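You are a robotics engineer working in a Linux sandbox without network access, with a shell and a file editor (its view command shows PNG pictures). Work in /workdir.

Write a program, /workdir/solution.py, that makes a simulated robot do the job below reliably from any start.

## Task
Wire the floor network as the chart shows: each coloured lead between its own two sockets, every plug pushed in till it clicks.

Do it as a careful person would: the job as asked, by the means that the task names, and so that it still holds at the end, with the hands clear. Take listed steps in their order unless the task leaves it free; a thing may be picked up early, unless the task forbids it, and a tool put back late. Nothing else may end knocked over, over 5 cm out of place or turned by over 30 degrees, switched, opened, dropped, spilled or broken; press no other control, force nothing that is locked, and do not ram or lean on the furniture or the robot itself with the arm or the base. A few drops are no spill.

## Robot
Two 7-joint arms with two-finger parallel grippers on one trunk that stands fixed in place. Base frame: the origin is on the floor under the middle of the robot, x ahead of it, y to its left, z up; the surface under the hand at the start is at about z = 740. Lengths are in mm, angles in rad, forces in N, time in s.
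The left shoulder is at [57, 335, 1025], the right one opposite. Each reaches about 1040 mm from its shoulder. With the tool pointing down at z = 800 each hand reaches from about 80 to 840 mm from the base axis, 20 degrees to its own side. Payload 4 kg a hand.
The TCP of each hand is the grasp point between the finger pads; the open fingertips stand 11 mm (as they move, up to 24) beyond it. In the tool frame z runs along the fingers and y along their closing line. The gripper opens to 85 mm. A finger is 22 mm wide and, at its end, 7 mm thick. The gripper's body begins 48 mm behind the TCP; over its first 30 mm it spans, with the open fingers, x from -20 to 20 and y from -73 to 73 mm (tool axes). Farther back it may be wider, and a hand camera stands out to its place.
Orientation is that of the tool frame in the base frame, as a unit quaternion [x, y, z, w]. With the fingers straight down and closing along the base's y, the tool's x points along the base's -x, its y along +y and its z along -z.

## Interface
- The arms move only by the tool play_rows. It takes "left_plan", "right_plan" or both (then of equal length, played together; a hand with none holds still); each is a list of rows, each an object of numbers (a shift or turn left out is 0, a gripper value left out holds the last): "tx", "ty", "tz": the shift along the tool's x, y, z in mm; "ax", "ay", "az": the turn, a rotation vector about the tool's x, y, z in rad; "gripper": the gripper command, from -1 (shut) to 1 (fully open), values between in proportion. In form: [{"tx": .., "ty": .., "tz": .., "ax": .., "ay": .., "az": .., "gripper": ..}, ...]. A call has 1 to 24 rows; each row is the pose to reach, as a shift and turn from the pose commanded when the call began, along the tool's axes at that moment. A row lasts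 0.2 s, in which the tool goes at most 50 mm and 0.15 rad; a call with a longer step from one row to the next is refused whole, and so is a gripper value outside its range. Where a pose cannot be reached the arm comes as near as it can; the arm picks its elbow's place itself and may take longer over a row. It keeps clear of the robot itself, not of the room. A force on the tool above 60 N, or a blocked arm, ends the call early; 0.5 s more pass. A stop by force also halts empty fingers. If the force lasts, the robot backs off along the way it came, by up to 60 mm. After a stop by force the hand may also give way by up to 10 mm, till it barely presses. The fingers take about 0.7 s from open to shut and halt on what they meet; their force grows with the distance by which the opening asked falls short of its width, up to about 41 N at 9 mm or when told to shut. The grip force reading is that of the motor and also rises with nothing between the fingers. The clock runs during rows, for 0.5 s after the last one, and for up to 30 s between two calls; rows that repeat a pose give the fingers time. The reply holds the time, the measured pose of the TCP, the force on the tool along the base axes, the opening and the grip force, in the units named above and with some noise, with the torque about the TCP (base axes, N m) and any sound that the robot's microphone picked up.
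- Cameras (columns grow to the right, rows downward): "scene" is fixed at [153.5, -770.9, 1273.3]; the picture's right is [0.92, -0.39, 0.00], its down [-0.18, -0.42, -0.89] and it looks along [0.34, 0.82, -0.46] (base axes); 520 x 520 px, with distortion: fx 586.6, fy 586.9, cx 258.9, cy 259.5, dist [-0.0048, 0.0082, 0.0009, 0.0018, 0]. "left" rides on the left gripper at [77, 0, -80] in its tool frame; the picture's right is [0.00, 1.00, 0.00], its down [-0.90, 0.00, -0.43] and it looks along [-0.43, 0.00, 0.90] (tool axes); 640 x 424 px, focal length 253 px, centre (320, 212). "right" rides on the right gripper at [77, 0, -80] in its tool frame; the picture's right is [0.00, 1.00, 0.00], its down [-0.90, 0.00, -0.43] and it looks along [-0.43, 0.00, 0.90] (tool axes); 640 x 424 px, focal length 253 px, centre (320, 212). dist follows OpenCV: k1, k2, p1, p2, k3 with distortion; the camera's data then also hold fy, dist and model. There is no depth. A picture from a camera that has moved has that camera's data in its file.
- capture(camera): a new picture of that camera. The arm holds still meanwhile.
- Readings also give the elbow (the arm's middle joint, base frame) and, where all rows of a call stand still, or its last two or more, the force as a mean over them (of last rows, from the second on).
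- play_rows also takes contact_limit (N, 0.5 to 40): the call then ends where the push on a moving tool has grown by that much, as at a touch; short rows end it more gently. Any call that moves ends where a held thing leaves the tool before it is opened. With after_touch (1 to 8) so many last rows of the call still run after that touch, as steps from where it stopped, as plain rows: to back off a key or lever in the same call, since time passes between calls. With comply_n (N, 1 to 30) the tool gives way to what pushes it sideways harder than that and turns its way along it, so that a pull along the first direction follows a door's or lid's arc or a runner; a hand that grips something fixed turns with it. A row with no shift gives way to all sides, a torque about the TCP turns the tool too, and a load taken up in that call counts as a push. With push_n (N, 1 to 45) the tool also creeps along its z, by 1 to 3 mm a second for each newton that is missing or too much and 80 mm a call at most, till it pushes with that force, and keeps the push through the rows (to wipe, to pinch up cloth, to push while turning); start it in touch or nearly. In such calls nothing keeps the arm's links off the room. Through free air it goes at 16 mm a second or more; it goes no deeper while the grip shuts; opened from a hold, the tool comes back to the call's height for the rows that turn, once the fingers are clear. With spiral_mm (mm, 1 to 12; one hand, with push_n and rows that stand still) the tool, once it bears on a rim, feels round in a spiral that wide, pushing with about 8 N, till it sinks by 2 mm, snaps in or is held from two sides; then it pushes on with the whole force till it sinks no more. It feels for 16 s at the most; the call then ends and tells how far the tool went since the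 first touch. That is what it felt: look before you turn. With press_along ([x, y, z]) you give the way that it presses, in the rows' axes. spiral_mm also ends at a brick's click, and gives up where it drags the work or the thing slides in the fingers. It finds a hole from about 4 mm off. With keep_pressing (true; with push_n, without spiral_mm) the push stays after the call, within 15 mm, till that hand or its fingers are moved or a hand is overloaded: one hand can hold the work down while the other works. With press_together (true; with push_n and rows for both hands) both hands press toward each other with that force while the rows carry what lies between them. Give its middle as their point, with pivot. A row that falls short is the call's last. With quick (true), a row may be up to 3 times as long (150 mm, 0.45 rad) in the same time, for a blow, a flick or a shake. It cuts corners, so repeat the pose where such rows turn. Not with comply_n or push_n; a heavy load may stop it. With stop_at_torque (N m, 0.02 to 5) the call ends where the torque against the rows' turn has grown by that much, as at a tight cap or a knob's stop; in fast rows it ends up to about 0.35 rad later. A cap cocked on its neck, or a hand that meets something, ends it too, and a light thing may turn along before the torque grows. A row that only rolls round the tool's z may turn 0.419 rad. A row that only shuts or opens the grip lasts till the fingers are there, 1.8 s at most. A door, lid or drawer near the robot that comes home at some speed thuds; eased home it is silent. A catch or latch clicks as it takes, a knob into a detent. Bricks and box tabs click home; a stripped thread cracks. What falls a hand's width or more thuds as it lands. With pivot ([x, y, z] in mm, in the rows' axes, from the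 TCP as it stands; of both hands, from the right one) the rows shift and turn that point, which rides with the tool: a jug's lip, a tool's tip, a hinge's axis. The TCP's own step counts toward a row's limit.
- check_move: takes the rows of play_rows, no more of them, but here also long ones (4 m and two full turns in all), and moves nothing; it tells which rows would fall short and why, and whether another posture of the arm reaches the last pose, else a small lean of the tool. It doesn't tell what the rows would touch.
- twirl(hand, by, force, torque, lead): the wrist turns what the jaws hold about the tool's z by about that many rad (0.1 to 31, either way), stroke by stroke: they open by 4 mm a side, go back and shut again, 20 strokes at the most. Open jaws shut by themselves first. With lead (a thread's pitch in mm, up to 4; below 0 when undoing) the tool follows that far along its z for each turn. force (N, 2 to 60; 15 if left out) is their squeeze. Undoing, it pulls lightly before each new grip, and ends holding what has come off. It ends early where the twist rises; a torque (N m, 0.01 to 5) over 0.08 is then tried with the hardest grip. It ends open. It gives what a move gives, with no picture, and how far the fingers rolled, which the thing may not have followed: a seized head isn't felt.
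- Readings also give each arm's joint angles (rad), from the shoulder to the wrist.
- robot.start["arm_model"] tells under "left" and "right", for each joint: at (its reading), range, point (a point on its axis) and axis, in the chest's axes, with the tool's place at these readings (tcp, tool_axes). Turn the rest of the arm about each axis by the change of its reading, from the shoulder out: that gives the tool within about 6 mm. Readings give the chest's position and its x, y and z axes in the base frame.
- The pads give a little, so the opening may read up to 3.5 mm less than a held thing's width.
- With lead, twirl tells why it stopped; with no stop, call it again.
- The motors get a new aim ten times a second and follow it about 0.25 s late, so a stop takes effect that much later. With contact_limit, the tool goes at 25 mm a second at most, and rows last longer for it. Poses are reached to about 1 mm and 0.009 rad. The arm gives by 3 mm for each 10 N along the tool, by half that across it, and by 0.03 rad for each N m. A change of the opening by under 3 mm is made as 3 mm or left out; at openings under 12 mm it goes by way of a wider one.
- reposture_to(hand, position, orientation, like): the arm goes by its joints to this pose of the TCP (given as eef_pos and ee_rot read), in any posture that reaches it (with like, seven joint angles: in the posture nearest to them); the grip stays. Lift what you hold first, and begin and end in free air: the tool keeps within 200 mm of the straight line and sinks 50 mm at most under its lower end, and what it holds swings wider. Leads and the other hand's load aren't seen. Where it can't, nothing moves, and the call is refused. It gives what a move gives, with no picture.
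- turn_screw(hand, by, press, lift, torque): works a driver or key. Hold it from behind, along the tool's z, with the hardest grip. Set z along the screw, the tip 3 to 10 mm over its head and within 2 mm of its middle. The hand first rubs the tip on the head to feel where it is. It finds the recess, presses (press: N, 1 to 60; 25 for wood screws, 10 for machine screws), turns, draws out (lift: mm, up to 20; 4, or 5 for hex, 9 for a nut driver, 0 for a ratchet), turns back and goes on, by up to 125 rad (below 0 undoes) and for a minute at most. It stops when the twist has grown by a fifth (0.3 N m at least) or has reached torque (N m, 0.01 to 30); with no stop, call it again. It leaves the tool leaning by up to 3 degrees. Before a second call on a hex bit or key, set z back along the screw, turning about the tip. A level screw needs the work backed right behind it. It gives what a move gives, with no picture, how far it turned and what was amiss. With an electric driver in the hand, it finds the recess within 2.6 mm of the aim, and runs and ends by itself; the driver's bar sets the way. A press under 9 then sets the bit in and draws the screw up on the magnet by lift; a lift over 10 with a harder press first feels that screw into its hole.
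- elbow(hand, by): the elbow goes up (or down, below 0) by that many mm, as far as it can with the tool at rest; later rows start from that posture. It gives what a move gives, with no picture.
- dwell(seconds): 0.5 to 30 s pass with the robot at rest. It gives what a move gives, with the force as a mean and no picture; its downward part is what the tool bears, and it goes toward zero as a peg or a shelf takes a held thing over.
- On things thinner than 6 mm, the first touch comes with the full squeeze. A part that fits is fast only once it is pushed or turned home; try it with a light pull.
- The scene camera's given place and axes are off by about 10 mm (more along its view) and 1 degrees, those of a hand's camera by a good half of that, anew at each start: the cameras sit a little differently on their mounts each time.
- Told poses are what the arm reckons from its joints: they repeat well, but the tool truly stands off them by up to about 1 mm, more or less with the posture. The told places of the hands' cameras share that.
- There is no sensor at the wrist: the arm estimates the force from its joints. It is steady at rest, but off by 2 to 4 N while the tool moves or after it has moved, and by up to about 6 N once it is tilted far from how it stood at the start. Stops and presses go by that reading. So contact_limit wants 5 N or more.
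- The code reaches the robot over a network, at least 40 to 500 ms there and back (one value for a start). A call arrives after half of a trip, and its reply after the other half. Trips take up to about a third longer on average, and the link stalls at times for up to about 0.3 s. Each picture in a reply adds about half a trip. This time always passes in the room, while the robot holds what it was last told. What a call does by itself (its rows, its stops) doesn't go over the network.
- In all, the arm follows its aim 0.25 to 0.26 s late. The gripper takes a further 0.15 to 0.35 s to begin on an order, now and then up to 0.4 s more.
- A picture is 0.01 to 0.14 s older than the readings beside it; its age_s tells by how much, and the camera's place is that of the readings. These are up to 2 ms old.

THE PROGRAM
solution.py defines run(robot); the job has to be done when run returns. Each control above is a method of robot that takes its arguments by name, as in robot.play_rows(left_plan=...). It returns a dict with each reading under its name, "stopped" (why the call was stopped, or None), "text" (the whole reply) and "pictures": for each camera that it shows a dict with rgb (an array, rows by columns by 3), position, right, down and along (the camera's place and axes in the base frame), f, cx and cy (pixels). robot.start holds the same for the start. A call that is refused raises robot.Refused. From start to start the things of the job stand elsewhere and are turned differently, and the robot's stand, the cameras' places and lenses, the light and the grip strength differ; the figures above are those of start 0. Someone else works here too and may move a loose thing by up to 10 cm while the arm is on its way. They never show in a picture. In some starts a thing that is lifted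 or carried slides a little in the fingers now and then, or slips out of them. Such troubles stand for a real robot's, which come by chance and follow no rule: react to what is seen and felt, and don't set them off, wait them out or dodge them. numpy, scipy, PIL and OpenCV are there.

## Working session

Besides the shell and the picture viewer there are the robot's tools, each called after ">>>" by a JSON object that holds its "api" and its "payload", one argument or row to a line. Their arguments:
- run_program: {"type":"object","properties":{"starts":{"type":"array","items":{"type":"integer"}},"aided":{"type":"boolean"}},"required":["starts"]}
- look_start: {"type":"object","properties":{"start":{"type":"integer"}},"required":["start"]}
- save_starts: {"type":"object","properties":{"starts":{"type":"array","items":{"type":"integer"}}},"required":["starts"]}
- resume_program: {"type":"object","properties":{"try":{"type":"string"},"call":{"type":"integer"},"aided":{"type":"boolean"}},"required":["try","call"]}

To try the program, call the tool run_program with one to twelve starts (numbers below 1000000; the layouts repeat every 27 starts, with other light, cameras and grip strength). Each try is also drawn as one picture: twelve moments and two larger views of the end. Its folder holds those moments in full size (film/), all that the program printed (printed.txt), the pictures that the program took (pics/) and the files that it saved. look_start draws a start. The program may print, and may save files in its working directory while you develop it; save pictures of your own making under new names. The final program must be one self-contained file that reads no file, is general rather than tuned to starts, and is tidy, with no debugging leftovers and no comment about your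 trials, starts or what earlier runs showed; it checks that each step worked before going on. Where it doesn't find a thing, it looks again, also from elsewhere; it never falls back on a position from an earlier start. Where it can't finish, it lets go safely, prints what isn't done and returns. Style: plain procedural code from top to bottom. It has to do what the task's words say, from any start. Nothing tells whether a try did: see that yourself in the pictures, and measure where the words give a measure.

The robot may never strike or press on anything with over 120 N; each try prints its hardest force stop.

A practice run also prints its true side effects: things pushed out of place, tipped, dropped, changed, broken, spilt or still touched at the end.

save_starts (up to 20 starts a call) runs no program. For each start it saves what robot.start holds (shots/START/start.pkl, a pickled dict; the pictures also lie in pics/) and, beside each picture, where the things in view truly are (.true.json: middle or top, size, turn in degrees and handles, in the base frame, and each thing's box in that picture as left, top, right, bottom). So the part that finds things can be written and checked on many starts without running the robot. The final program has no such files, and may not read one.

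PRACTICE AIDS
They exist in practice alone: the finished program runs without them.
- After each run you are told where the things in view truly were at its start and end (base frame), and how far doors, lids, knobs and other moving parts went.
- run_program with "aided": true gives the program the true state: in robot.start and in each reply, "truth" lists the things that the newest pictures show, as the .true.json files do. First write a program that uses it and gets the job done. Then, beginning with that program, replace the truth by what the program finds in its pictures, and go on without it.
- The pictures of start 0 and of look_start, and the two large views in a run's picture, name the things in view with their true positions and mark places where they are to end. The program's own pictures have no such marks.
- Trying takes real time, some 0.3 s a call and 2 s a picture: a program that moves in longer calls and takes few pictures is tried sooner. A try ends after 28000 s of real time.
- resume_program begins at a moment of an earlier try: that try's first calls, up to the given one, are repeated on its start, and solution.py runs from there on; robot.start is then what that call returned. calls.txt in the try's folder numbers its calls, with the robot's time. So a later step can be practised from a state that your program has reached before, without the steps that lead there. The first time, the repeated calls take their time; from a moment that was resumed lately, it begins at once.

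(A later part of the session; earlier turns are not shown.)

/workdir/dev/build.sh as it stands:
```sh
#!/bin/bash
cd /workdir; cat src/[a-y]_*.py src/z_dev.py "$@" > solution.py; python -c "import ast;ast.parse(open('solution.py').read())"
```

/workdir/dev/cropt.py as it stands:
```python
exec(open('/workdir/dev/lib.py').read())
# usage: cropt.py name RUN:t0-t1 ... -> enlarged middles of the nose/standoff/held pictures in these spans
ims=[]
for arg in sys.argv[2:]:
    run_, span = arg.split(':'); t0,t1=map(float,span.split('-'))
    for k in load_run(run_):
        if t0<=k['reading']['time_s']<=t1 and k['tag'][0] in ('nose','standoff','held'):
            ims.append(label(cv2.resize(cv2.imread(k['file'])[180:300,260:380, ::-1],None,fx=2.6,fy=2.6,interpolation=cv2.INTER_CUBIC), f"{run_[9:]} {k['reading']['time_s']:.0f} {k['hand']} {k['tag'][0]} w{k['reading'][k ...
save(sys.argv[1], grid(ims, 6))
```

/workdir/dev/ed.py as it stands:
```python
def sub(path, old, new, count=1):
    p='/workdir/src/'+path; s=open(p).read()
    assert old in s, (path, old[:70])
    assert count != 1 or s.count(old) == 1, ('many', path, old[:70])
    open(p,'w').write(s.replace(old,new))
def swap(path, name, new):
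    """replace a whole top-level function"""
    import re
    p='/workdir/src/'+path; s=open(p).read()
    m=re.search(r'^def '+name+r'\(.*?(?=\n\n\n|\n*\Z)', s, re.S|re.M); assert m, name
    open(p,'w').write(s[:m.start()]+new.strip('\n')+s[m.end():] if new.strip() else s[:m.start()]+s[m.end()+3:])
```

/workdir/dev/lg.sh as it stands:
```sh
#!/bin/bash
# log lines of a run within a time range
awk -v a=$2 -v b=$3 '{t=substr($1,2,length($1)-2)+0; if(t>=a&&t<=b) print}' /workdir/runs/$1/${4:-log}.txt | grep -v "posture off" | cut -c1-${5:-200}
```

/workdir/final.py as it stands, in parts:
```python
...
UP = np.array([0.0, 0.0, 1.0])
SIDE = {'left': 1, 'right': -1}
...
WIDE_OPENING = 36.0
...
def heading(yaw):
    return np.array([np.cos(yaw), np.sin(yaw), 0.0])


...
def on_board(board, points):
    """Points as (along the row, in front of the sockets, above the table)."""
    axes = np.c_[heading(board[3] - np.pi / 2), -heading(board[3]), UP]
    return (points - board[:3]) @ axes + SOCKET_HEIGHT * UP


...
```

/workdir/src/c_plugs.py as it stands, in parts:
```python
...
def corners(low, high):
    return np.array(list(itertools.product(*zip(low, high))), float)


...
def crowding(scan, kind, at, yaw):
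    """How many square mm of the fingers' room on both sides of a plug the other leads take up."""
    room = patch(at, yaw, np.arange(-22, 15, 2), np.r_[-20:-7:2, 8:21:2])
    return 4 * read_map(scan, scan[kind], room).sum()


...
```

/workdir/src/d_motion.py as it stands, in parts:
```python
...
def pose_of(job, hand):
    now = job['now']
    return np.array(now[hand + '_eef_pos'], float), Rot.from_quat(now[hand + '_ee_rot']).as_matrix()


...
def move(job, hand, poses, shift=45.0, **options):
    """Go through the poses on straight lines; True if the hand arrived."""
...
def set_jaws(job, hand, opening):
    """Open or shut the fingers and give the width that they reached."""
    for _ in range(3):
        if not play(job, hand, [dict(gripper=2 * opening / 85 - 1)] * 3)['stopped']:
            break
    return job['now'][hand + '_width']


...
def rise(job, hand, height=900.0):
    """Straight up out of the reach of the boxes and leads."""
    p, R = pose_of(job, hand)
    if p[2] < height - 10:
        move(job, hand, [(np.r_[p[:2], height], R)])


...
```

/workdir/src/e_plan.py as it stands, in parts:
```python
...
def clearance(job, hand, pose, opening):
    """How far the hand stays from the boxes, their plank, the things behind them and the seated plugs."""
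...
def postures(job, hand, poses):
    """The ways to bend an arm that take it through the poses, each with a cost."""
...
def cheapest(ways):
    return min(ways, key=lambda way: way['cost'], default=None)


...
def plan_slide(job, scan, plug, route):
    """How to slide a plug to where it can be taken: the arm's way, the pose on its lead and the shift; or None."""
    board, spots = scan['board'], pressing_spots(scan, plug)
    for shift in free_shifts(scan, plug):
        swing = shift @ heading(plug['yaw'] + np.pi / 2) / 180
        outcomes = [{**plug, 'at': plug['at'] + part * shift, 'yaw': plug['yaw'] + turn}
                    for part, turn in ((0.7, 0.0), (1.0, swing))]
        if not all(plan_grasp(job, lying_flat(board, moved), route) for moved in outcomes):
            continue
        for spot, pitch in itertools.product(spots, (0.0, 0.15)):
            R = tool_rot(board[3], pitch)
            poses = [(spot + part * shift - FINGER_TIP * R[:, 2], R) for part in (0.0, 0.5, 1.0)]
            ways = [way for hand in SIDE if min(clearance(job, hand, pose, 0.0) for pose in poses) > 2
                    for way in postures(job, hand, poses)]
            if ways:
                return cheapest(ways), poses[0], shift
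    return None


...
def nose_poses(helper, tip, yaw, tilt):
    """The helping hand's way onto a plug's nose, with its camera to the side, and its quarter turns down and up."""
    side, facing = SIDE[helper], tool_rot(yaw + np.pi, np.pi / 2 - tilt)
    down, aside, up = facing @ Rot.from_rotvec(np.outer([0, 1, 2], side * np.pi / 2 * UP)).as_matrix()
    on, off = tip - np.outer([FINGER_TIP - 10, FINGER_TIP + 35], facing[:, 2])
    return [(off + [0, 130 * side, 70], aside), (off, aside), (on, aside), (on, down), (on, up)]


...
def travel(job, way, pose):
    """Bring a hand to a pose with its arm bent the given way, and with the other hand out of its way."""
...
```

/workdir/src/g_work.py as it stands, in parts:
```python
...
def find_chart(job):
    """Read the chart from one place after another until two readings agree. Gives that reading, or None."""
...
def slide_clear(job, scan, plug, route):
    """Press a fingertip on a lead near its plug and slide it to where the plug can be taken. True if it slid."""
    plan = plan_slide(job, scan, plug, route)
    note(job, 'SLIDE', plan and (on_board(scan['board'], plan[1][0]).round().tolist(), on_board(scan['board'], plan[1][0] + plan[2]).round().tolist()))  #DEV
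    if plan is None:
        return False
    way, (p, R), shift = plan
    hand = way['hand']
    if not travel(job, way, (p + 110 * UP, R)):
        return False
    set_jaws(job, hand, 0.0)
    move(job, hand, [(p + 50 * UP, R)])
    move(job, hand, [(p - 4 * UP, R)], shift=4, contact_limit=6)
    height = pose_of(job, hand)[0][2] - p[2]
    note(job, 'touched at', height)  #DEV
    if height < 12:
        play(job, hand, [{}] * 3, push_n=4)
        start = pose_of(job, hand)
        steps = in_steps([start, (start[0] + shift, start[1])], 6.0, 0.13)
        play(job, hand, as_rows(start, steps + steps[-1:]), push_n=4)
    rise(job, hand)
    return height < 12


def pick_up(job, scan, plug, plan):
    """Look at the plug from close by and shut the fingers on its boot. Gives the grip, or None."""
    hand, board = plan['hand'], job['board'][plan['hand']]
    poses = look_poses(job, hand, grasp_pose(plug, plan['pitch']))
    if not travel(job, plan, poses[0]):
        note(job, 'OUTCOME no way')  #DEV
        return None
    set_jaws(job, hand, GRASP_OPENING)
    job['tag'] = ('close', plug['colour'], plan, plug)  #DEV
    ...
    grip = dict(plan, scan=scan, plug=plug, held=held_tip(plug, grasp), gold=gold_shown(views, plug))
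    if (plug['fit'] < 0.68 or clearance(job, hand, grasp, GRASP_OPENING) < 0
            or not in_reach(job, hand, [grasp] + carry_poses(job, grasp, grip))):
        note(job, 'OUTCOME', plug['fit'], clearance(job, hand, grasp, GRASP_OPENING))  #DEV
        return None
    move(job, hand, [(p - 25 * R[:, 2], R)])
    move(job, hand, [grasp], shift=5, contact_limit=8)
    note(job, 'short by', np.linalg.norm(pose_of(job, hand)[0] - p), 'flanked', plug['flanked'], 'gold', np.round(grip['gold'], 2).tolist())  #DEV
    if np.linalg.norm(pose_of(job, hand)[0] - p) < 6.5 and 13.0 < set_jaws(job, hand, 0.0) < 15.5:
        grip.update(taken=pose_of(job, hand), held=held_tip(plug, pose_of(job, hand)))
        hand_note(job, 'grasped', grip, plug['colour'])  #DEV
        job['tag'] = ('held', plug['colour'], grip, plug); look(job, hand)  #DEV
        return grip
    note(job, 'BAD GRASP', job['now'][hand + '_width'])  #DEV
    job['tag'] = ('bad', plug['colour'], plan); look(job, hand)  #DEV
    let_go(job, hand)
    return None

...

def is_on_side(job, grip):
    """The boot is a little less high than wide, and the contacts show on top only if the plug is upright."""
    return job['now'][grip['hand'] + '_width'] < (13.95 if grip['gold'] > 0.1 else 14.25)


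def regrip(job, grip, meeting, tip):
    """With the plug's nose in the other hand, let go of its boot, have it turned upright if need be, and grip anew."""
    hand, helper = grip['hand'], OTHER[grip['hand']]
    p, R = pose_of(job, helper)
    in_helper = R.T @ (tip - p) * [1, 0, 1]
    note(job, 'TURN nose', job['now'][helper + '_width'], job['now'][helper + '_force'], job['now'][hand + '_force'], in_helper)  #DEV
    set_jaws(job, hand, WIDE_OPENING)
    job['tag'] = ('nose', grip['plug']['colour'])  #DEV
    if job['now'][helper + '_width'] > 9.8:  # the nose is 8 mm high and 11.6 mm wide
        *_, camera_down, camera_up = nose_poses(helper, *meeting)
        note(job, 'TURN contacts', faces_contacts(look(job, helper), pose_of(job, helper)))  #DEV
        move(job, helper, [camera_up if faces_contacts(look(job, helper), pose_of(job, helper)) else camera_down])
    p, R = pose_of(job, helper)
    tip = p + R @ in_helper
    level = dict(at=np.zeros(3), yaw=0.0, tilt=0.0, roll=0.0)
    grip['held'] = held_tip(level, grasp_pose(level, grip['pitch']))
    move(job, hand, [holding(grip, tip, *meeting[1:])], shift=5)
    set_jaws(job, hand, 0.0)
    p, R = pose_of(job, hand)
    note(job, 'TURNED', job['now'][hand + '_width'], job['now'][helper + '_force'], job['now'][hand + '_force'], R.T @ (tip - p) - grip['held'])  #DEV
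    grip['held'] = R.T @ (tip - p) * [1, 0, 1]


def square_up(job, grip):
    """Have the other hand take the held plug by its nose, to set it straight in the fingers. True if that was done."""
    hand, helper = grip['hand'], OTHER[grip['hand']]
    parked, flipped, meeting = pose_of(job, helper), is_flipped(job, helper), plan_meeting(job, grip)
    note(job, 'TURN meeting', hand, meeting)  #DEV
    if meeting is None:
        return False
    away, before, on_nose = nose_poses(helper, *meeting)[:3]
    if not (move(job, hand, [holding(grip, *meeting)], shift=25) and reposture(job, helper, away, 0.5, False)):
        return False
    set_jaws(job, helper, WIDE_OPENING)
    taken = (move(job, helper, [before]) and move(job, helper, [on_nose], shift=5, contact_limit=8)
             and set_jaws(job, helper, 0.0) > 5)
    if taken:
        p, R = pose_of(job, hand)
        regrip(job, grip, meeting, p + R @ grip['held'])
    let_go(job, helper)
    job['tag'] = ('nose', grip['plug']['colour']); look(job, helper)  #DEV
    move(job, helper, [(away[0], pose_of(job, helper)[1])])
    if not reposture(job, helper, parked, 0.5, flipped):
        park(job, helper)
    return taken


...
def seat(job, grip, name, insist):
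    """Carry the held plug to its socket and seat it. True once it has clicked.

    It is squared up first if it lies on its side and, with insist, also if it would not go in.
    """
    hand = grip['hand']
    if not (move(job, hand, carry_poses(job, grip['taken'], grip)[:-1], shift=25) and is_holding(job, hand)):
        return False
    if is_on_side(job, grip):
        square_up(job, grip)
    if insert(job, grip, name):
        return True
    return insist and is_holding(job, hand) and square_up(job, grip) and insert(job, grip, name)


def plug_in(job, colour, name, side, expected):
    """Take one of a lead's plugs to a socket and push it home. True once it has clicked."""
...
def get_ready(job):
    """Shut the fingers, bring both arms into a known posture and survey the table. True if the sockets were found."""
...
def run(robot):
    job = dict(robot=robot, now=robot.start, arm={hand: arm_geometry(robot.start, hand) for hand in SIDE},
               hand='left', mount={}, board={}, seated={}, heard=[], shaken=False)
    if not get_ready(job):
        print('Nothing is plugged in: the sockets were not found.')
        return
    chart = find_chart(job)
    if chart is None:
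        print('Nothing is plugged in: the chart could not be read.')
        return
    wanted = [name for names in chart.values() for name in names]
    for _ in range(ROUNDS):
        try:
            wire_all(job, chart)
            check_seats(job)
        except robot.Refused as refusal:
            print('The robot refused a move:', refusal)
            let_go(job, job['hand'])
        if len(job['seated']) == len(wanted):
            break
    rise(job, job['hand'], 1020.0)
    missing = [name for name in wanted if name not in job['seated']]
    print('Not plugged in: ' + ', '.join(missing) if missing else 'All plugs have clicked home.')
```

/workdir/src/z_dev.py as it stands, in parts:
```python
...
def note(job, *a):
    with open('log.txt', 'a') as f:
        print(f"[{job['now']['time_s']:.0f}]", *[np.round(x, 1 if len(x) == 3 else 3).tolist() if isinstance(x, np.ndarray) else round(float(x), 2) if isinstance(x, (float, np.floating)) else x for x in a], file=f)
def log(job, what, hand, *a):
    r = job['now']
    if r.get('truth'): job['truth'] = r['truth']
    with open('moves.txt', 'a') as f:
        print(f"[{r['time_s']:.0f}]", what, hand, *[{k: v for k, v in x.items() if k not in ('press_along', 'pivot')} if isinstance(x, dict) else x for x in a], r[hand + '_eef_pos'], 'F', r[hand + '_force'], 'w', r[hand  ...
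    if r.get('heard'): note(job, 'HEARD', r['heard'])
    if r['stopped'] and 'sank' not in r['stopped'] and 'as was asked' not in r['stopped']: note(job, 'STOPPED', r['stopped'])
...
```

```bash
cd /workdir; python dev/cropt.py a 034_start229:440-700; dev/lg.sh 034_start229 504 546 moves 200 | sed 's/ err None//' | head -40; dev/lg.sh 034_start229 760 1700 log 170 | grep -v -e 'scan ' -e 'posture' | sed 's/ err None//' | head -90
```

```text
[504] play right 8 {'push_n': 3} [627.6, -105.2, 801.0] F [-2.9, 1.5, 0.4] w 14.3 q [0.3, 1.0, -0.3, 1.2, -2.6, -1.0, -1.0] None None
[507] play right 12 {} [599.9, -98.7, 801.7] F [2.4, -0.8, 1.6] w 14.3 q [0.3, 0.9, -0.3, 1.3, -2.6, -1.0, -1.1] None None
[508] play right 3 {} [596.1, -94.3, 847.0] F [0.9, -0.2, 1.1] w 14.3 q [0.3, 0.8, -0.4, 1.4, -2.6, -0.9, -1.1] None None
[512] play right 11 {} [488.8, -130.4, 905.8] F [-0.2, 2.0, 1.2] w 14.3 q [-0.4, 0.6, -1.0, 1.9, -2.6, -0.6, 0.1] None None
[522] reposture left 0.5 False [543.5, 76.8, 966.8] F [-1.0, -0.9, 0.5] w 23.2 q [-0.2, 1.2, -0.6, 0.9, -0.7, 1.8, 0.5] None None
[523] play left 3 {} [543.2, 76.8, 966.7] F [-1.3, -1.1, 0.5] w 36.4 q [-0.2, 1.2, -0.6, 0.9, -0.7, 1.8, 0.5] None None
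[525] play left 5 {} [543.6, -53.9, 896.1] F [-2.6, -1.1, 1.3] w 36.4 q [0.0, 1.4, -0.6, 0.8, -0.7, 1.6, 0.5] None None
[528] play left 10 {'contact_limit': 8} [517.5, -89.3, 888.2] F [-1.3, -0.9, -0.1] w 36.4 q [0.1, 1.4, -0.6, 0.9, -0.7, 1.5, 0.5] None None
[530] play left 3 {} [517.6, -89.2, 888.1] F [-1.4, -0.9, -0.3] w 0.0 q [0.1, 1.4, -0.6, 0.9, -0.7, 1.5, 0.5] None None
[531] play left 3 {} [517.6, -89.2, 888.1] F [-1.4, -0.9, -0.3] w 22.7 q [0.1, 1.4, -0.6, 0.9, -0.7, 1.5, 0.5] None None
[533] play left 2 {} [543.9, -52.4, 896.7] F [-1.6, -0.6, 0.0] w 22.7 q [0.0, 1.4, -0.6, 0.8, -0.7, 1.6, 0.5] None None
[535] play left 5 {} [542.8, 76.6, 967.6] F [-1.3, -0.6, -0.3] w 22.7 q [-0.2, 1.2, -0.5, 0.9, -0.7, 1.8, 0.5] None None
[545] reposture left 0.5 True [430.3, 590.4, 989.4] F [0.8, -1.2, 0.1] w 22.7 q [-1.5, 0.5, -1.1, 1.7, -2.8, -1.0, 0.6] None None
[778] touched at 1.88
[812] === blue -1 [248.0, 189.0, 14.0] crowd 0.0 0.0 ['right', 0.5, True, 0.63, 0.35]
[827] close blue [248.0, 189.0, 11.0] -65 fit 0.91 []
[831] short by 1.25 flanked False gold 0.26
[833] BAD GRASP 18.5
[865] === blue -1 [248.0, 189.0, 14.0] crowd 0.0 0.0 ['right', 0.5, True, 0.62, 0.35]
[865] SLIDE ([211.0, 204.0, 28.0], [178.0, 181.0, 28.0])
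[878] touched at 1.95
[910] === blue -1 [248.0, 161.0, 14.0] crowd 0.0 0.0 ['right', 0.5, True, 0.41, 0.25]
[910] SLIDE ([215.0, 184.0, 28.0], [191.0, 152.0, 28.0])
[925] touched at 2.05
[959] === blue -1 [234.0, 123.0, 13.0] crowd 0.0 0.0 ['right', 0.5, True, 0.25, 0.25]
[977] close blue [233.0, 122.0, 11.0] -43 fit 0.91 []
[981] short by 0.55 flanked False gold 0.25
[983] BAD GRASP 18.8
[1018] === blue -1 [234.0, 123.0, 14.0] crowd 0.0 0.02 ['right', 0.5, True, 0.25, 0.25]
[1018] SLIDE ([205.0, 151.0, 28.0], [178.0, 180.0, 28.0])
[1039] touched at 2.05
[1054] === yellow -1 [397.0, 257.0, 7.0] crowd 0.0 2.78 ['right', 0.5, False, 1.21, 0.35]
[1080] close yellow [398.0, 258.0, 5.0] -99 fit 0.87 [0.93, 0.87, 1.9, 0.01, 0.06]
[1085] short by 1.44 flanked False gold 0.17
[1086] grasped w 14.3 tip tilt None
[1122] === yellow 1 [128.0, 204.0, 7.0] crowd 0.0 2.45 ['right', 0.5, True, 0.66, 0.15]
[1149] close yellow [126.0, 203.0, 5.0] 94 fit 0.92 [0.94, 0.92, 1.0, -0.0, -0.05]
[1153] short by 0.88 flanked False gold 0.17
[1155] grasped w 14.3 tip tilt None
[1163] standoff w 14.3 tip tilt None
[1167] enter 0 [0.1, -6.5, -0.2] F [-10.0, 4.0, 3.0] w 14.3
[1169] HEARD snap
[1169] press 26 [0. 0.] [-0.1, -12.8, -0.5] F [-26.0, 4.0, 8.0] w 14.3
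[1172] eased [-0.2, -12.9, -0.3] F [-3.0, 3.0, 1.0] w 14.3
[1190] === yellow -1 [563.0, 62.0, 7.0] crowd 15.76 3.37 ['right', 0.5, True, 0.68, 0.25]
[1203] close yellow [563.0, 62.0, 5.0] -67 fit 0.9 [0.93, 0.9, 1.1, -0.01, -0.02]
[1207] short by 0.89 flanked False gold 0.25
[1209] grasped w 14.3 tip tilt None
[1215] standoff w 14.3 tip tilt None
[1220] enter 0 [-0.9, -9.9, -0.4] F [-8.0, 3.0, 4.0] w 14.3
[1222] HEARD snap
[1222] press 26 [0. 0.] [-0.9, -14.6, -0.5] F [-25.0, 5.0, 9.0] w 14.3
[1224] eased [-0.9, -14.6, -0.4] F [-2.0, 4.0, 2.0] w 14.3
[1243] seat [1.0, 1.0, 1.0, 1.0, 1.0, 1.0, 1.0, 1.0, 1.0]
[1324] === blue -1 [259.0, 159.0, 13.0] crowd 56.8 0.0 ['right', 0.5, True, 0.71, 0.25]
[1324] SLIDE ([227.0, 183.0, 28.0], [167.0, 159.0, 28.0])
[1342] touched at 2.15
[1395] === blue -1 [246.0, 136.0, 13.0] crowd 49.24 0.0 ['right', 0.5, True, 0.25, 0.25]
[1395] SLIDE ([217.0, 164.0, 28.0], [179.0, 175.0, 28.0])
[1408] touched at 2.05
[1445] === blue -1 [242.0, 157.0, 13.0] crowd 2.81 0.1 ['right', 0.5, True, 0.32, 0.25]
[1463] close blue [241.0, 156.0, 11.0] -50 fit 0.9 []
[1468] short by 1.28 flanked False gold 0.01
[1474] BAD GRASP 16.5
[1522] === blue -1 [242.0, 155.0, 13.0] crowd 0.11 64.81 ['right', 0.7, True, 0.3, 0.15]
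[1522] SLIDE ([212.0, 181.0, 28.0], [184.0, 152.0, 28.0])
[1534] touched at 2.05
[1621] === blue -1 [240.0, 118.0, 16.0] crowd 55.04 0.0 ['right', 0.7, True, 0.46, 0.25]
[1640] close blue [239.0, 117.0, 14.0] -35 fit 0.89 []
[1644] short by 1.91 flanked False gold 0.37
[1646] grasped w 14.8 tip tilt None
[1652] standoff w 14.8 tip tilt None
[1656] enter 0 [-0.4, -3.9, 0.4] F [-12.0, 2.0, 5.0] w 14.8
[1658] press 26 [0. 0.] [-0.3, -4.0, 0.3] F [-26.0, 2.0, 10.0] w 14.8
[1660] HEARD snap
[1660] press 26 [0.   0.15] [0.5, -16.0, -0.2] F [-23.0, 0.0, 9.0] w 14.3
[1663] eased [0.5, -16.0, 0.1] F [-4.0, 0.0, 6.0] w 14.3
[1677] seat [1.0, 1.0, 1.0, 1.0, 1.0, 1.0, 1.0, 1.0, 1.0, 1.0]
```

View /workdir/view/a.png

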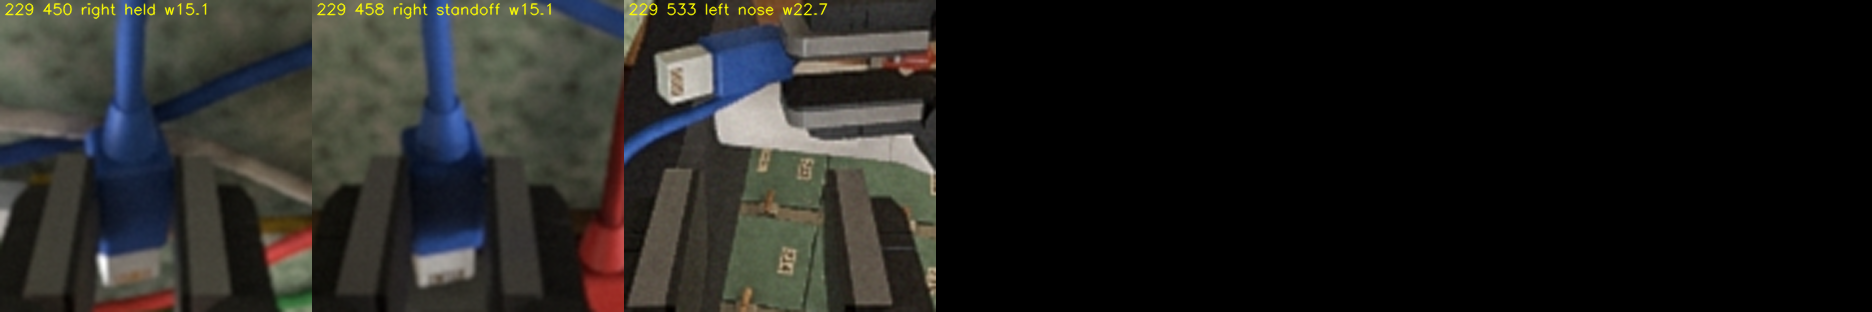

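```bash
cd /workdir; cat > dev/stat_ins.py <<'E'
import glob,re,collections
rows=[]
for f in sorted(glob.glob('runs/0[23]*/log.txt')):
    run=f.split('/')[1]
    if int(run[:3])<20: continue
    cur=None; close=None
    for l in open(f):
        m=re.match(r'\[(\d+)\] (.*)',l)
        if not m: continue
        t,s=int(m[1]),m[2]
        if s.startswith('close '): close=s; turned=False
        if s.startswith('TURNED'): turned=True
        if s.startswith('standoff'):
            cur=dict(run=run,t=t,w=float(re.search(r'w ([\d.]+)',s)[1]),close=close,sp=None,ok=True,turned=turned); rows.append(cur)
        if s.startswith('enter') and cur: cur['sp']=int(s.split()[1])
        if s.strip()=='NOT HOME' and cur: cur['ok']=False
tab=collections.defaultdict(collections.Counter)
for r in rows:
    if not r['close']: continue
    z=float(re.search(r'\[[-\d.]+, [-\d.]+, ([-\d.]+)\]',r['close'])[1])
    key=('turned' if r['turned'] else 'w<14.2' if r['w']<14.2 else 'w<14.6' if r['w']<14.6 else 'w>=14.6','raised' if z>8.5 else 'flat')
    tab[key][(r['sp'],r['ok'])]+=1
for k in sorted(tab): print(k,dict(tab[k]))
for r in rows:
    if not r['ok'] and int(r['run'][:3])>=25: print(r['run'],r['t'],r['w'],r['sp'],r['turned'],r['close'][:70])
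E
python dev/stat_ins.py; grep -h 'BAD GRASP' runs/02[5-9]*/log.txt runs/03*/log.txt | awk '{print int($4)}' | sort -n | uniq -c; grep -c 'BAD GRASP 1[6-9]' runs/02[5-9]*/log.txt runs/03*/log.txt | grep -v ':0'
```

```text
('turned', 'flat') {(0, True): 71, (4, True): 13, (0, False): 4, (4, False): 1}
('turned', 'raised') {(0, True): 4, (8, False): 1, (4, True): 2}
('w<14.2', 'flat') {(None, True): 5, (8, False): 4}
('w<14.2', 'raised') {(8, False): 1}
('w<14.6', 'flat') {(0, True): 491, (4, True): 23}
('w<14.6', 'raised') {(4, True): 14, (0, True): 26, (8, True): 3}
('w>=14.6', 'flat') {(0, True): 87, (4, True): 6, (8, True): 1}
('w>=14.6', 'raised') {(0, True): 5, (4, True): 4, (8, True): 1, (4, False): 1}
029_start148 698 14.3 0 True close green [171.0, 154.0, 5.0] -86 fit 0.87 [0.9, 0.87, 1.4, -0.04, 0
029_start148 795 13.5 8 True close green [-32.0, 15.0, 39.0] 3 fit 0.87 [] err None
029_start148 1044 14.3 0 True close white [252.0, 104.0, 6.0] -55 fit 0.9 [0.96, 0.96, 0.9, -0.04, 0
029_start148 1169 14.3 0 True close white [252.0, 104.0, 6.0] -55 fit 0.9 [0.96, 0.96, 0.9, -0.04, 0
029_start154 303 14.5 4 True close blue [-251.0, 170.0, 7.0] 94 fit 0.94 [0.95, 0.94, 0.6, -0.0, -0
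029_start154 438 14.5 0 True close blue [-251.0, 170.0, 7.0] 94 fit 0.94 [0.95, 0.94, 0.6, -0.0, -0
030_start139 861 13.7 8 False close yellow [126.0, 157.0, 7.0] 104 fit 0.92 [0.92, 0.92, 0.4, 0.02, 
030_start139 961 13.7 8 False close yellow [109.0, 226.0, 7.0] 95 fit 0.89 [0.89, 0.89, 0.7, -0.01, 
030_start139 1066 13.7 8 False close yellow [569.0, 51.0, 7.0] -59 fit 0.84 [0.84, 0.84, -0.1, -0.01,
030_start139 1151 13.7 8 False close yellow [569.0, 51.0, 7.0] -60 fit 0.83 [0.83, 0.83, -0.1, -0.01,
031_start121 540 14.0 8 False close blue [-30.0, 146.0, 15.0] -172 fit 0.94 [] err None
034_start229 458 15.1 4 False close blue [-84.0, 140.0, 19.0] 151 fit 0.82 [] err None
      1 0
      2 15
      1 16
      4 18
runs/034_start229/log.txt:5
```

```bash
cd /workdir; dev/lg.sh 034_start217 400 520 log 200 | grep -v posture | sed 's/ err None//' | head -30; sed -n 170,322p src/c_plugs.py
```

```text
[400] grasped w 14.3 tip tilt None
[405] standoff w 14.3 tip tilt None
[409] enter 0 [-0.2, -9.3, -0.5] F [-13.0, 2.0, 4.0] w 14.3
[411] HEARD snap
[411] press 26 [0. 0.] [-0.1, -14.1, -0.8] F [-26.0, 4.0, 8.0] w 14.3
[413] eased [-0.0, -14.1, -0.6] F [-3.0, 1.0, 1.0] w 14.3
[431] scan blue [218.0, 15.0, 6.0] -59 fit 0.9 0.9
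[431] === blue -1 [218.0, 14.0, 7.0] crowd 4.31 1.55 None
[431] SLIDE ([184.0, 35.0, 28.0], [165.0, 70.0, 28.0])
[455] scan blue [218.0, 15.0, 6.0] -59 fit 0.9 0.9
[455] === blue -1 [218.0, 15.0, 7.0] crowd 17.92 1.28 None
[455] SLIDE ([184.0, 35.0, 28.0], [165.0, 71.0, 28.0])
[480] scan blue [218.0, 15.0, 6.0] -59 fit 0.9 0.9
[480] === blue -1 [218.0, 15.0, 7.0] crowd 27.37 1.4 None
[480] SLIDE ([184.0, 35.0, 28.0], [165.0, 71.0, 28.0])
[506] scan blue [218.0, 15.0, 6.0] -59 fit 0.89 0.89
    axes = plug_axes(plug)
    strip = np.array([[(x, y, 4.0) for y in (-2.5, 0, 2.5)] for x in (18, 19, 23, 24, 25, 26)])
    total, weight = 0.0, 0.05
    for view in views:
        sight = view['p'] - plug['at']
        facing = max(0.0, axes[:, 2] @ sight / np.linalg.norm(sight) - 0.15)
        columns, rows = np.moveaxis(project(view, plug['at'] + strip @ axes.T), -1, 0)
        gold = map_coordinates(view['tint'] @ [1, -1], [rows, columns], order=1).mean(1)
        total += facing * (gold[2:].max() - gold[:2].mean())
        weight += facing
    return total / weight


def faces_contacts(view, pose):
    """Whether the nose that a hand in this pose holds turns its golden, striped face to that hand's camera."""
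    p, R = pose
    face = resample(view, p + R @ [4, -4, FINGER_TIP - 15], 0.25 * R[:, 2], 0.25 * R[:, 1], (50, 32))[0]
    logs = np.log(face.astype(np.float32) + 6)
    grey, gold = logs.mean(-1), (logs[..., 0] - logs[..., 2]).mean(1)
    stripes = np.median(np.abs(grey - cv2.blur(grey, (7, 1))), 1).max()
    band = cv2.morphologyEx(gold[None], cv2.MORPH_TOPHAT, np.ones((1, 21)), borderType=cv2.BORDER_REPLICATE).max()
    return 4 * stripes + band > 0.21


# ---------------------------------------------------------------- a map of the leads

CELL = 1.5
LEVELS = np.arange(3.0, 90, 4.5)


def hull(views, board, corner, colour, lenient):
    """Where all views agree on a colour, by level, distance before the row and place along it.

    If lenient, a view has no say where another lead is in its way.
    """
    steps, shape = (-CELL * heading(board[3]), CELL * heading(board[3] - np.pi / 2)), (290, 440)
    images = [np.dstack([view[colour], view[colour] + lenient * view['hidden'][colour], view['valid'][colour]])
              for view in views]
    layers = []
    for level in LEVELS:
        flats = [resample(view, board_place(board, *corner, level), *steps, shape, image.astype(np.float32))[0]
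                 for view, image in zip(views, images)]
        shown, possible, seen = np.moveaxis(flats, -1, 0)
        seen = seen > 0.99
        layers.append(np.minimum(np.where(seen, possible, 1).min(0), (shown * seen).max(0)) * (seen.sum(0) >= 2))
    return np.array(layers)


def thickness(layers):
    """The share of a disc as wide as a plug that is filled, round each cell."""
    disc = cv2.getStructuringElement(cv2.MORPH_ELLIPSE, (9, 9)).astype(np.float32)
    return np.array([cv2.filter2D(layer, -1, disc / disc.sum()) for layer in layers])


def map_leads(views, board, middle, colour, fixed):
    """Maps of one lead without its seated plug, and of what the others put in a finger's way: lying flat, or higher."""
    for view, name in itertools.product(views, fixed):
        columns, rows = plug_pixels(view, {**seated_plug(board, name), 'colour': colour}, 1.0).T
        view['valid'][colour] = view['valid'][colour].copy()
        view['valid'][colour][rows, columns] = False
    corner = np.array([middle - 330.0, -90.0])
    others = 0
    for other in {'white', *TINTS} - {colour}:
        others = np.maximum(others, hull(views, board, corner, other, False))
    plugs = cv2.dilate((thickness(others[1:3]).max(0) > 0.75).astype(np.float32), np.ones((7, 7)))
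    return dict(views=views, board=board, corner=corner, colour=colour, fixed=fixed,
                own=hull(views, board, corner, colour, True),
                flat=others[0], high=np.maximum(plugs, np.clip(2 * others[LEVELS > 22].max(0) - 1, 0, 1)))


def read_map(scan, flat, points):
    """The values of a flat map below these points."""
    columns, rows = np.moveaxis((on_board(scan['board'], points)[..., :2] - scan['corner']) / CELL, -1, 0)
    return map_coordinates(flat, [rows, columns], order=1)


def trace_cable(scan, at, yaw):
    """Points 5 mm apart on the curve that best follows the cable back from a plug, and its colour at each."""
    flat = cv2.GaussianBlur(scan['own'][LEVELS < on_board(scan['board'], at)[2] + 12].max(0), (0, 0), 1.0)
    paths, yaws, scores = (at - 20 * heading(yaw))[None, None], np.array([yaw]), np.zeros(1)
    turns = np.linspace(-0.24, 0.24, 7)
    for _ in range(28):
        yaws = np.add.outer(yaws, turns).ravel()
        paths = np.repeat(paths, len(turns), 0)
        ends = paths[:, -1] - 5 * np.c_[np.cos(yaws), np.sin(yaws), 0 * yaws]
        scores = np.add.outer(scores, -3 * turns ** 2).ravel() + read_map(scan, flat, ends)
        best = np.argsort(-scores)[:60]
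        paths, yaws, scores = np.concatenate([paths, ends[:, None]], 1)[best], yaws[best], scores[best]
    return paths[0], read_map(scan, flat, paths[0])


def has_cable(scan, at, yaw):
    """From 0 to 1, how surely a cable leaves a plug with this heading at its back."""
    return min(1.0, trace_cable(scan, at, yaw)[1][2:11].mean() / 0.5)


def blob_axis(scan, flat, at):
    """The direction in which a plug's blob is longest; which end is its nose remains open."""
    yaws = np.radians(np.arange(0, 180, 5))
    ways = np.c_[np.cos(yaws), np.sin(yaws), 0 * yaws]
    length = read_map(scan, flat, at + np.multiply.outer(np.r_[-22:-7, 8:23], ways)).mean(0)
    return yaws[(length - 0.5 * np.roll(length, len(yaws) // 2)).argmax()]


def find_plugs(scan):
    """The loose plugs of the scan's lead, the likeliest first."""
    board, colour = scan['board'], scan['colour']
    thick = thickness(scan['own']) - np.float32(0.001 * LEVELS[:, None, None])
    rows, columns = np.indices(thick.shape[1:])
    plugs = []
    for _ in range(12):
        level, row, column = np.unravel_index(thick.argmax(), thick.shape)
        peak = thick[level, row, column]
        if peak < (0.72 if any(plug['score'] > 0.8 for plug in plugs) else 0.5):
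            break
        near = np.hypot(rows - row, columns - column) < 20 / CELL
        centre = np.average(np.argwhere(near), 0, np.maximum(thick[level][near] - 0.8 * peak, 0))
        thick[:, near] = 0
        along, before = scan['corner'] + CELL * centre[::-1]
        at = board_place(board, along, before, max(AXIS_HEIGHT, LEVELS[level] - (6 if colour == 'white' else 2)))
        for yaw in blob_axis(scan, scan['own'][level], at) + np.array([0, np.pi]):
            if has_cable(scan, at, yaw) > 0.4:
                guess = at - 4 * heading(yaw) * (colour == 'white')
                plug = settle_plug(scan['views'], board, dict(colour=colour, at=guess, yaw=yaw, tilt=0.0, roll=0.0))
                plugs.append({**plug, 'score': plug['fit'] * has_cable(scan, plug['at'], plug['yaw'])})
    plugs.sort(key=lambda plug: -plug['score'])
    return [plug for i, plug in enumerate(plugs)
            if plug['score'] > 0.5 and all(np.linalg.norm(plug['at'] - other['at']) > 25 for other in plugs[:i])]


def patch(at, yaw, lengthwise, crosswise):
    """The points of a level grid round a place."""
    return at + np.array([x * heading(yaw) + y * heading(yaw + np.pi / 2) for x in lengthwise for y in crosswise])


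def crowding(scan, kind, at, yaw):
    """How many square mm of the fingers' room on both sides of a plug the other leads take up."""
    room = patch(at, yaw, np.arange(-22, 15, 2), np.r_[-20:-7:2, 8:21:2])
    return 4 * read_map(scan, scan[kind], room).sum()


def lead_at_socket(views, board, colour, name):
    """From 0 to 1, how well the views show a lead coming out of a socket."""
    shown = []
    for before in (38, 44, 50, 56):
        places = np.array([board_place(board, SOCKETS[name] + beside, before, height)
                           for beside in np.arange(-8, 9, 2) for height in np.arange(34, 47, 2)])
        agreed = np.ones(len(places))
        for view in views:
            image = np.where(view['valid'][colour], view[colour], 1.0)
            agreed = np.minimum(agreed, map_coordinates(image, project(view, places).T[::-1], order=1, cval=1.0))
        shown.append(agreed.max())
    return np.mean(shown)
```

```bash
cd /workdir; dev/lg.sh 034_start217 431 900 log 170 | grep -v -e 'enter' -e 'press ' -e eased -e 'short by' | sed 's/ err None//' | head -60; dev/lg.sh 034_start217 428 458 moves 200 | sed 's/ err None//' | head -30
```

```text
[431] scan blue [218.0, 15.0, 6.0] -59 fit 0.9 0.9
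[431] === blue -1 [218.0, 14.0, 7.0] crowd 4.31 1.55 None
[431] SLIDE ([184.0, 35.0, 28.0], [165.0, 70.0, 28.0])
[455] scan blue [218.0, 15.0, 6.0] -59 fit 0.9 0.9
[455] === blue -1 [218.0, 15.0, 7.0] crowd 17.92 1.28 None
[455] SLIDE ([184.0, 35.0, 28.0], [165.0, 71.0, 28.0])
[480] scan blue [218.0, 15.0, 6.0] -59 fit 0.9 0.9
[480] === blue -1 [218.0, 15.0, 7.0] crowd 27.37 1.4 None
[480] SLIDE ([184.0, 35.0, 28.0], [165.0, 71.0, 28.0])
[506] scan blue [218.0, 15.0, 6.0] -59 fit 0.89 0.89
[533] scan yellow [416.0, 114.0, 6.0] -84 fit 0.9 0.9
[533] === yellow -1 [416.0, 113.0, 7.0] crowd 0.0 0.0 ['right', 0.5, True, 0.17, 0.25]
[546] close yellow [417.0, 115.0, 6.0] -85 fit 0.87 [0.91, 0.87, 1.7, -0.01, 0.01]
[552] grasped w 14.3 tip tilt None
[588] scan yellow [133.0, 121.0, 7.0] 83 fit 0.91 0.91
[588] === yellow 1 [133.0, 121.0, 7.0] crowd 0.0 47.44 ['left', 0.5, True, 0.1, 0.15]
[596] close yellow [133.0, 122.0, 7.0] 83 fit 0.93 [0.94, 0.93, 0.8, -0.02, 0.01]
[602] grasped w 14.3 tip tilt None
[607] standoff w 14.3 tip tilt None
[628] HEARD snap
[648] scan yellow [572.0, 62.0, 6.0] -70 fit 0.89 0.89
[648] === yellow -1 [571.0, 60.0, 7.0] crowd 25.38 0.01 ['right', 0.5, True, 0.1, 0.35]
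[648] SLIDE ([534.0, 75.0, 28.0], [509.0, 105.0, 28.0])
[662] touched at 0.5
[675] scan yellow [545.0, 92.0, 6.0] -66 fit 0.89 0.89
[675] === yellow -1 [545.0, 91.0, 7.0] crowd 0.0 0.03 ['right', 0.5, True, 0.1, 0.25]
[687] close yellow [545.0, 93.0, 6.0] -67 fit 0.89 [0.93, 0.89, 1.2, -0.02, -0.05]
[693] grasped w 14.3 tip tilt None
[698] standoff w 14.3 tip tilt None
[704] HEARD snap
[724] seat [1.0, 1.0, 1.0, 1.0, 1.0, 1.0, 1.0, 1.0, 1.0]
[738] scan blue [246.0, 149.0, 6.0] -70 fit 0.88 0.88
[738] === blue -1 [247.0, 148.0, 7.0] crowd 0.0 2.45 ['right', 0.5, True, 0.6, 0.35]
[749] close blue [246.0, 150.0, 9.0] -69 fit 0.94 [0.93, 0.88, 2.8, -0.04, 0.04]
[755] grasped w 14.3 tip tilt None
[760] standoff w 14.3 tip tilt None
[766] HEARD snap
[786] seat [1.0, 1.0, 1.0, 1.0, 1.0, 1.0, 1.0, 0.99, 1.0, 1.0]
[429] play right 3 {} [669.1, -142.8, 929.7] F [0.5, -0.4, 1.6] w 0.0 q [-0.0, 1.1, -1.1, 0.8, 1.0, 1.6, 2.6] None None
[431] play right 5 {} [650.9, -3.8, 929.5] F [-1.2, 0.1, 1.8] w 0.0 q [0.3, 1.2, -1.1, 0.5, 1.0, 1.7, 2.5] None None
[436] play right 9 {} [410.3, -250.7, 949.2] F [-1.4, -0.3, 0.7] w 0.0 q [-0.7, 0.7, -1.5, 1.9, 0.8, 1.3, 2.2] None None
[438] reposture right 0.5000000000000001 False [410.3, -249.9, 950.1] F [-1.1, -1.1, 0.9] w 0.0 q [-0.9, 0.4, -1.5, 2.2, 0.8, 0.8, 2.1] None None
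[441] play right 10 {} [702.0, -6.7, 878.6] F [-1.6, -0.4, 0.1] w 0.0 q [0.5, 1.4, -0.9, 0.0, 0.9, 1.8, 2.8] None None
[442] play right 2 {} [702.4, -5.6, 878.5] F [-2.0, -0.1, 0.4] w 0.0 q [0.5, 1.4, -0.9, 0.0, 0.9, 1.8, 2.8] None None
[443] play right 2 {} [700.2, -5.8, 899.5] F [-1.6, -0.5, 0.1] w 0.0 q [0.5, 1.3, -0.9, 0.0, 0.9, 1.8, 2.8] None None
[445] play right 5 {} [561.6, 17.7, 931.9] F [-2.7, -0.9, 0.9] w 0.0 q [0.2, 1.0, -1.0, 1.0, 0.8, 1.5, 2.2] None None
[446] play right 2 {} [559.6, 17.7, 929.1] F [-0.9, -1.0, 0.5] w 0.0 q [0.2, 1.0, -1.0, 1.1, 0.8, 1.4, 2.2] None None
[448] reposture right 0.5000000000000001 False [559.2, 17.2, 929.5] F [-1.1, -0.7, 0.5] w 0.0 q [0.3, 0.9, -0.7, 1.1, 0.5, 1.3, 2.3] None None
[449] play right 3 {} [559.1, 17.2, 929.5] F [-1.1, -0.2, 0.4] w 0.0 q [0.3, 0.9, -0.7, 1.1, 0.5, 1.3, 2.3] None None
[451] play right 5 {} [575.1, -122.3, 929.2] F [-1.8, -1.1, 0.1] w 0.0 q [0.0, 0.7, -0.7, 1.3, 0.5, 1.2, 2.5] None None
[453] play right 4 {} [664.7, -110.7, 929.1] F [-1.8, -1.4, -0.2] w 0.0 q [0.1, 0.9, -0.6, 1.1, 0.6, 1.2, 2.6] None None
[455] play right 5 {} [648.8, 27.3, 930.1] F [-0.9, -1.0, 0.4] w 0.0 q [0.4, 1.0, -0.6, 0.8, 0.6, 1.4, 2.5] None None
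```

```bash
cd /workdir; cp -r src src_034; cat > /tmp/e.py <<'E'
exec(open('dev/ed.py').read())
sub('src/e_plan.py','''    """How to slide a plug to where it can be taken: the arm's way, the pose on its lead and the shift; or None."""''',
'''    """How to slide a plug to where it can be taken: the arm's way, the poses onto its lead and the shift; or None."""''')
sub('src/e_plan.py','''            ways = [way for hand in SIDE if min(clearance(job, hand, pose, 0.0) for pose in poses) > 2
                    for way in postures(job, hand, poses)]
            if ways:
                return cheapest(ways), poses[0], shift
''','''            descent = [(poses[0][0] + above, R) for above in (110 * UP - 40 * heading(board[3]), 50 * UP)]
            ways = [way for hand in SIDE if min(clearance(job, hand, pose, 0.0) for pose in poses) > 2
                    for way in postures(job, hand, descent + poses)]
            if ways:
                return cheapest(ways), descent + poses[:1], shift
''')
sub('src/g_work.py','''on_board(scan['board'], plan[1][0]).round().tolist(), on_board(scan['board'], plan[1][0] + plan[2])''','''on_board(scan['board'], plan[1][2][0]).round().tolist(), on_board(scan['board'], plan[1][2][0] + plan[2])''')
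sub('src/g_work.py','''    way, (p, R), shift = plan
    hand = way['hand']
    if not travel(job, way, (p + 110 * UP, R)):
        return False
    set_jaws(job, hand, 0.0)
    move(job, hand, [(p + 50 * UP, R)])
''','''    way, (hover, above, (p, R)), shift = plan
    hand = way['hand']
    if not travel(job, way, hover):
        note(job, 'OUTCOME no way to slide')  #DEV
        return False
    set_jaws(job, hand, 0.0)
    move(job, hand, [above])
''')
# plugs that stand on an edge
sub('src/g_work.py','''    if np.linalg.norm(pose_of(job, hand)[0] - p) < 6.5 and 13.0 < set_jaws(job, hand, 0.0) < 15.5:
''','''    if np.linalg.norm(pose_of(job, hand)[0] - p) < 6.5 and fits_boot(scan, plug, set_jaws(job, hand, 0.0)):
''')
sub('src/g_work.py','''def pick_up(job, scan, plug, plan):''','''def fits_boot(scan, plug, width):
    """Whether fingers so far apart hold just the boot: by its faces or, if it stood on an edge, by its corners."""
    alone = crowding(scan, 'flat', plug['at'], plug['yaw']) + crowding(scan, 'high', plug['at'], plug['yaw']) < 10
    return 13.0 < width < 15.5 or (17.5 < width < 19.5 and alone and on_board(scan['board'], plug['at'])[2] > 9)


def pick_up(job, scan, plug, plan):''')
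swap('src/g_work.py','is_on_side','''def is_on_edge(job, grip):
    return job['now'][grip['hand'] + '_width'] > 17


def is_on_side(job, grip):
    """The boot is a little less high than wide, and the contacts show on top only if the plug is upright."""
    return job['now'][grip['hand'] + '_width'] < (13.95 if grip['gold'] > 0.1 else 14.25)
''')
sub('src/g_work.py','''    set_jaws(job, hand, WIDE_OPENING)
    job['tag'] = ('nose', grip['plug']['colour'])  #DEV
    if job['now'][helper + '_width'] > 9.8:  # the nose is 8 mm high and 11.6 mm wide
        *_, camera_down, camera_up = nose_poses(helper, *meeting)
''','''    *_, camera_aside, camera_down, camera_up = nose_poses(helper, *meeting)
    askew = is_on_edge(job, grip)
    set_jaws(job, hand, WIDE_OPENING)
    if askew:
        move(job, helper, [camera_aside])
    job['tag'] = ('nose', grip['plug']['colour'])  #DEV
    if job['now'][helper + '_width'] > 9.8:  # the nose is 8 mm high and 11.6 mm wide
''')
sub('src/g_work.py','''    away, before, on_nose = nose_poses(helper, *meeting)[:3]
''','''    away, *closer = nose_poses(helper, *meeting)[:3]
    twist = Rot.from_rotvec(is_on_edge(job, grip) * SIDE[helper] * np.pi / 4 * UP).as_matrix()
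    before, on_nose = [(p, R @ twist) for p, R in closer]
''')
sub('src/g_work.py','''    It is squared up first if it lies on its side and, with insist, also if it would not go in.''','''    It is squared up first if it is not upright and, with insist, also if it would not go in.''')
sub('src/g_work.py','''    if is_on_side(job, grip):
        square_up''','''    if is_on_side(job, grip) or is_on_edge(job, grip):
        square_up''')
sub('src/g_work.py','''    if not get_ready(job):
        print('Nothing is plugged in: the sockets were not found.')
        return
    chart = find_chart(job)
    if chart is None:
        print('Nothing is plugged in: the chart could not be read.')
        return
''','''    try:
        chart = find_chart(job) if get_ready(job) else None
    except robot.Refused as refusal:
        print('Nothing is plugged in: the robot refused a move:', refusal)
        return
    if chart is None:
        print('Nothing is plugged in: the sockets were not found or the chart could not be read.')
        return
''')
E
python /tmp/e.py; dev/build.sh; cat dev/mkres3.py; cat dev/x_one.py; grep -n -E ' (55[0-9]|56[0-9])\.' runs/034_start229/calls.txt | head -20
```

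```text
exec(open('/workdir/dev/lib.py').read())
# usage: mkres3.py RUN:t [extra files] -> a solution.py that goes on with the wiring from the scan that begins after t
CH={'red':['ROOM 202','HUB 3'],'green':['ROOM 203','HUB 1'],'blue':['ROOM 205','HUB 4'],'white':['ROOM 206','HUB 2'],'yellow':['HUB UP','MODEM LAN']}
run_,t=sys.argv[1].split(':'); d=pickle.load(open(f'/workdir/runs/{run_}/kept.pkl','rb'))
k=[k for k in d['kept'] if k['reading']['time_s']>=float(t)][0]
seated={n:c for c in CH for n in CH[c] if n in k['seated']}
arr=lambda m:'{'+','.join(f"'{h}':np.array({v.tolist()})" for h,v in m.items())+'}'
open('/workdir/dev/_case.py','w').write(f"""
def run(robot):
    job = dict(robot=robot, now=robot.start, arm={ {h:{a:(b.tolist() if hasattr(b,'tolist') else b) for a,b in arm_geometry(pickle.load(open('/workdir/shots/4/start.pkl','rb')),h).items()} for h in SIDE} }, hand='{k['hand']}', mount={arr(d['mount'])}, board={arr(k['board'])}, seated={seated}, heard=[], shaken=False)
    for a in job['arm'].values():
        for n in ('shoulder','links','limit'): a[n]=np.array(a[n])
    go_on(job, {CH})
    print(list(job['seated']))
def go_on(job, chart):
    wire_all(job, chart); check_seats(job); rise(job, job['hand'], 1020.0)
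""")
os.system('/workdir/dev/build.sh dev/_case.py '+' '.join(sys.argv[2:]))
def go_on(job, chart):
    plug_in(job, 'blue', 'HUB 4', -1, 250); rise(job, job['hand'], 1020.0)
_ps = pressing_spots
def pressing_spots(scan, plug): return _ps(scan, {**plug, 'stuck': True})
321:321 556.2 s play_rows
322:322 557.7 s play_rows
323:323 558.8 s play_rows
324:324 560.4 s play_rows
325:325 561.8 s play_rows
326:326 563.1 s play_rows
327:327 563.3 s check_move
328:328 566.8 s play_rows
329:329 568.4 s reposture_toTraceback (most recent call last):
  File "/tmp/e.py", line 2, in <module>
    sub('src/e_plan.py','''    """How to slide a plug to where it can be taken: the arm's way, the pose on its lead and the shift; or None."""''',
    ~~~^^^^^^^^^^^^^^^^^^^^^^^^^^^^^^^^^^^^^^^^^^^^^^^^^^^^^^^^^^^^^^^^^^^^^^^^^^^^^^^^^^^^^^^^^^^^^^^^^^^^^^^^^^^^^^^^^^^^^^^^^^^^^^^^^^^^^^^^^^^
    '''    """How to slide a plug to where it can be taken: the arm's way, the poses onto its lead and the shift; or None."""''')
    ^^^^^^^^^^^^^^^^^^^^^^^^^^^^^^^^^^^^^^^^^^^^^^^^^^^^^^^^^^^^^^^^^^^^^^^^^^^^^^^^^^^^^^^^^^^^^^^^^^^^^^^^^^^^^^^^^^^^^^^^^^^^^
  File "<string>", line 2, in sub
FileNotFoundError: [Errno 2] No such file or directory: '/workdir/src/src/e_plan.py'
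```

```bash
cd /workdir; sed -i "s#'src/#'#" /tmp/e.py; python /tmp/e.py && cat > dev/x_one.py <<'E'
def go_on(job, chart):
    plug_in(job, 'blue', 'HUB 4', -1, 250); rise(job, job['hand'], 1020.0)
E
python dev/mkres3.py 034_start229:563 dev/x_one.py; dev/lg.sh 034_start229 556 569 moves 150
```

```text
[556] play right 24 {'contact_limit': 8} [458.6, -299.9, 815.5] F [0.3, 1.2, 2.1] w 14.3 q [0.0, 0.6, -0.2, 1.9, -2.8, -0.8, -2.4] None None
[558] play right 4 {} [462.5, -294.1, 794.6] F [-0.6, 5.6, 15.0] w 14.3 q [0.1, 0.6, -0.2, 1.9, -2.8, -0.7, -2.4] None None
[559] play right 2 {} [456.2, -305.2, 779.2] F [1.9, 0.9, 3.6] w 14.3 q [0.1, 0.7, -0.2, 1.9, -2.8, -0.7, -2.4] None None
[560] play right 3 {} [456.6, -306.0, 779.1] F [0.7, 0.0, 1.7] w 23.2 q [0.1, 0.7, -0.2, 1.9, -2.8, -0.7, -2.4] None None
[562] play right 3 {} [459.8, -298.7, 823.4] F [1.3, 0.2, 0.0] w 23.2 q [0.1, 0.6, -0.2, 1.9, -2.8, -0.8, -2.4] None None
[563] play right 3 {} [459.5, -298.4, 899.8] F [0.4, 0.7, 1.2] w 23.2 q [0.0, 0.5, -0.2, 1.8, -2.9, -1.0, -2.3] None None
[567] play right 14 {} [430.5, -219.3, 927.9] F [1.8, 1.1, 0.6] w 23.2 q [-0.2, 0.4, -0.7, 1.9, -2.8, -0.9, -0.9] None None
[568] reposture right 0.5000000000000001 True [430.0, -219.3, 928.4] F [0.5, 1.1, -0.4] w 23.2 q [-0.4, 0.5, -1.0, 1.9, -2.6, -1.0, -1.1] None None
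```

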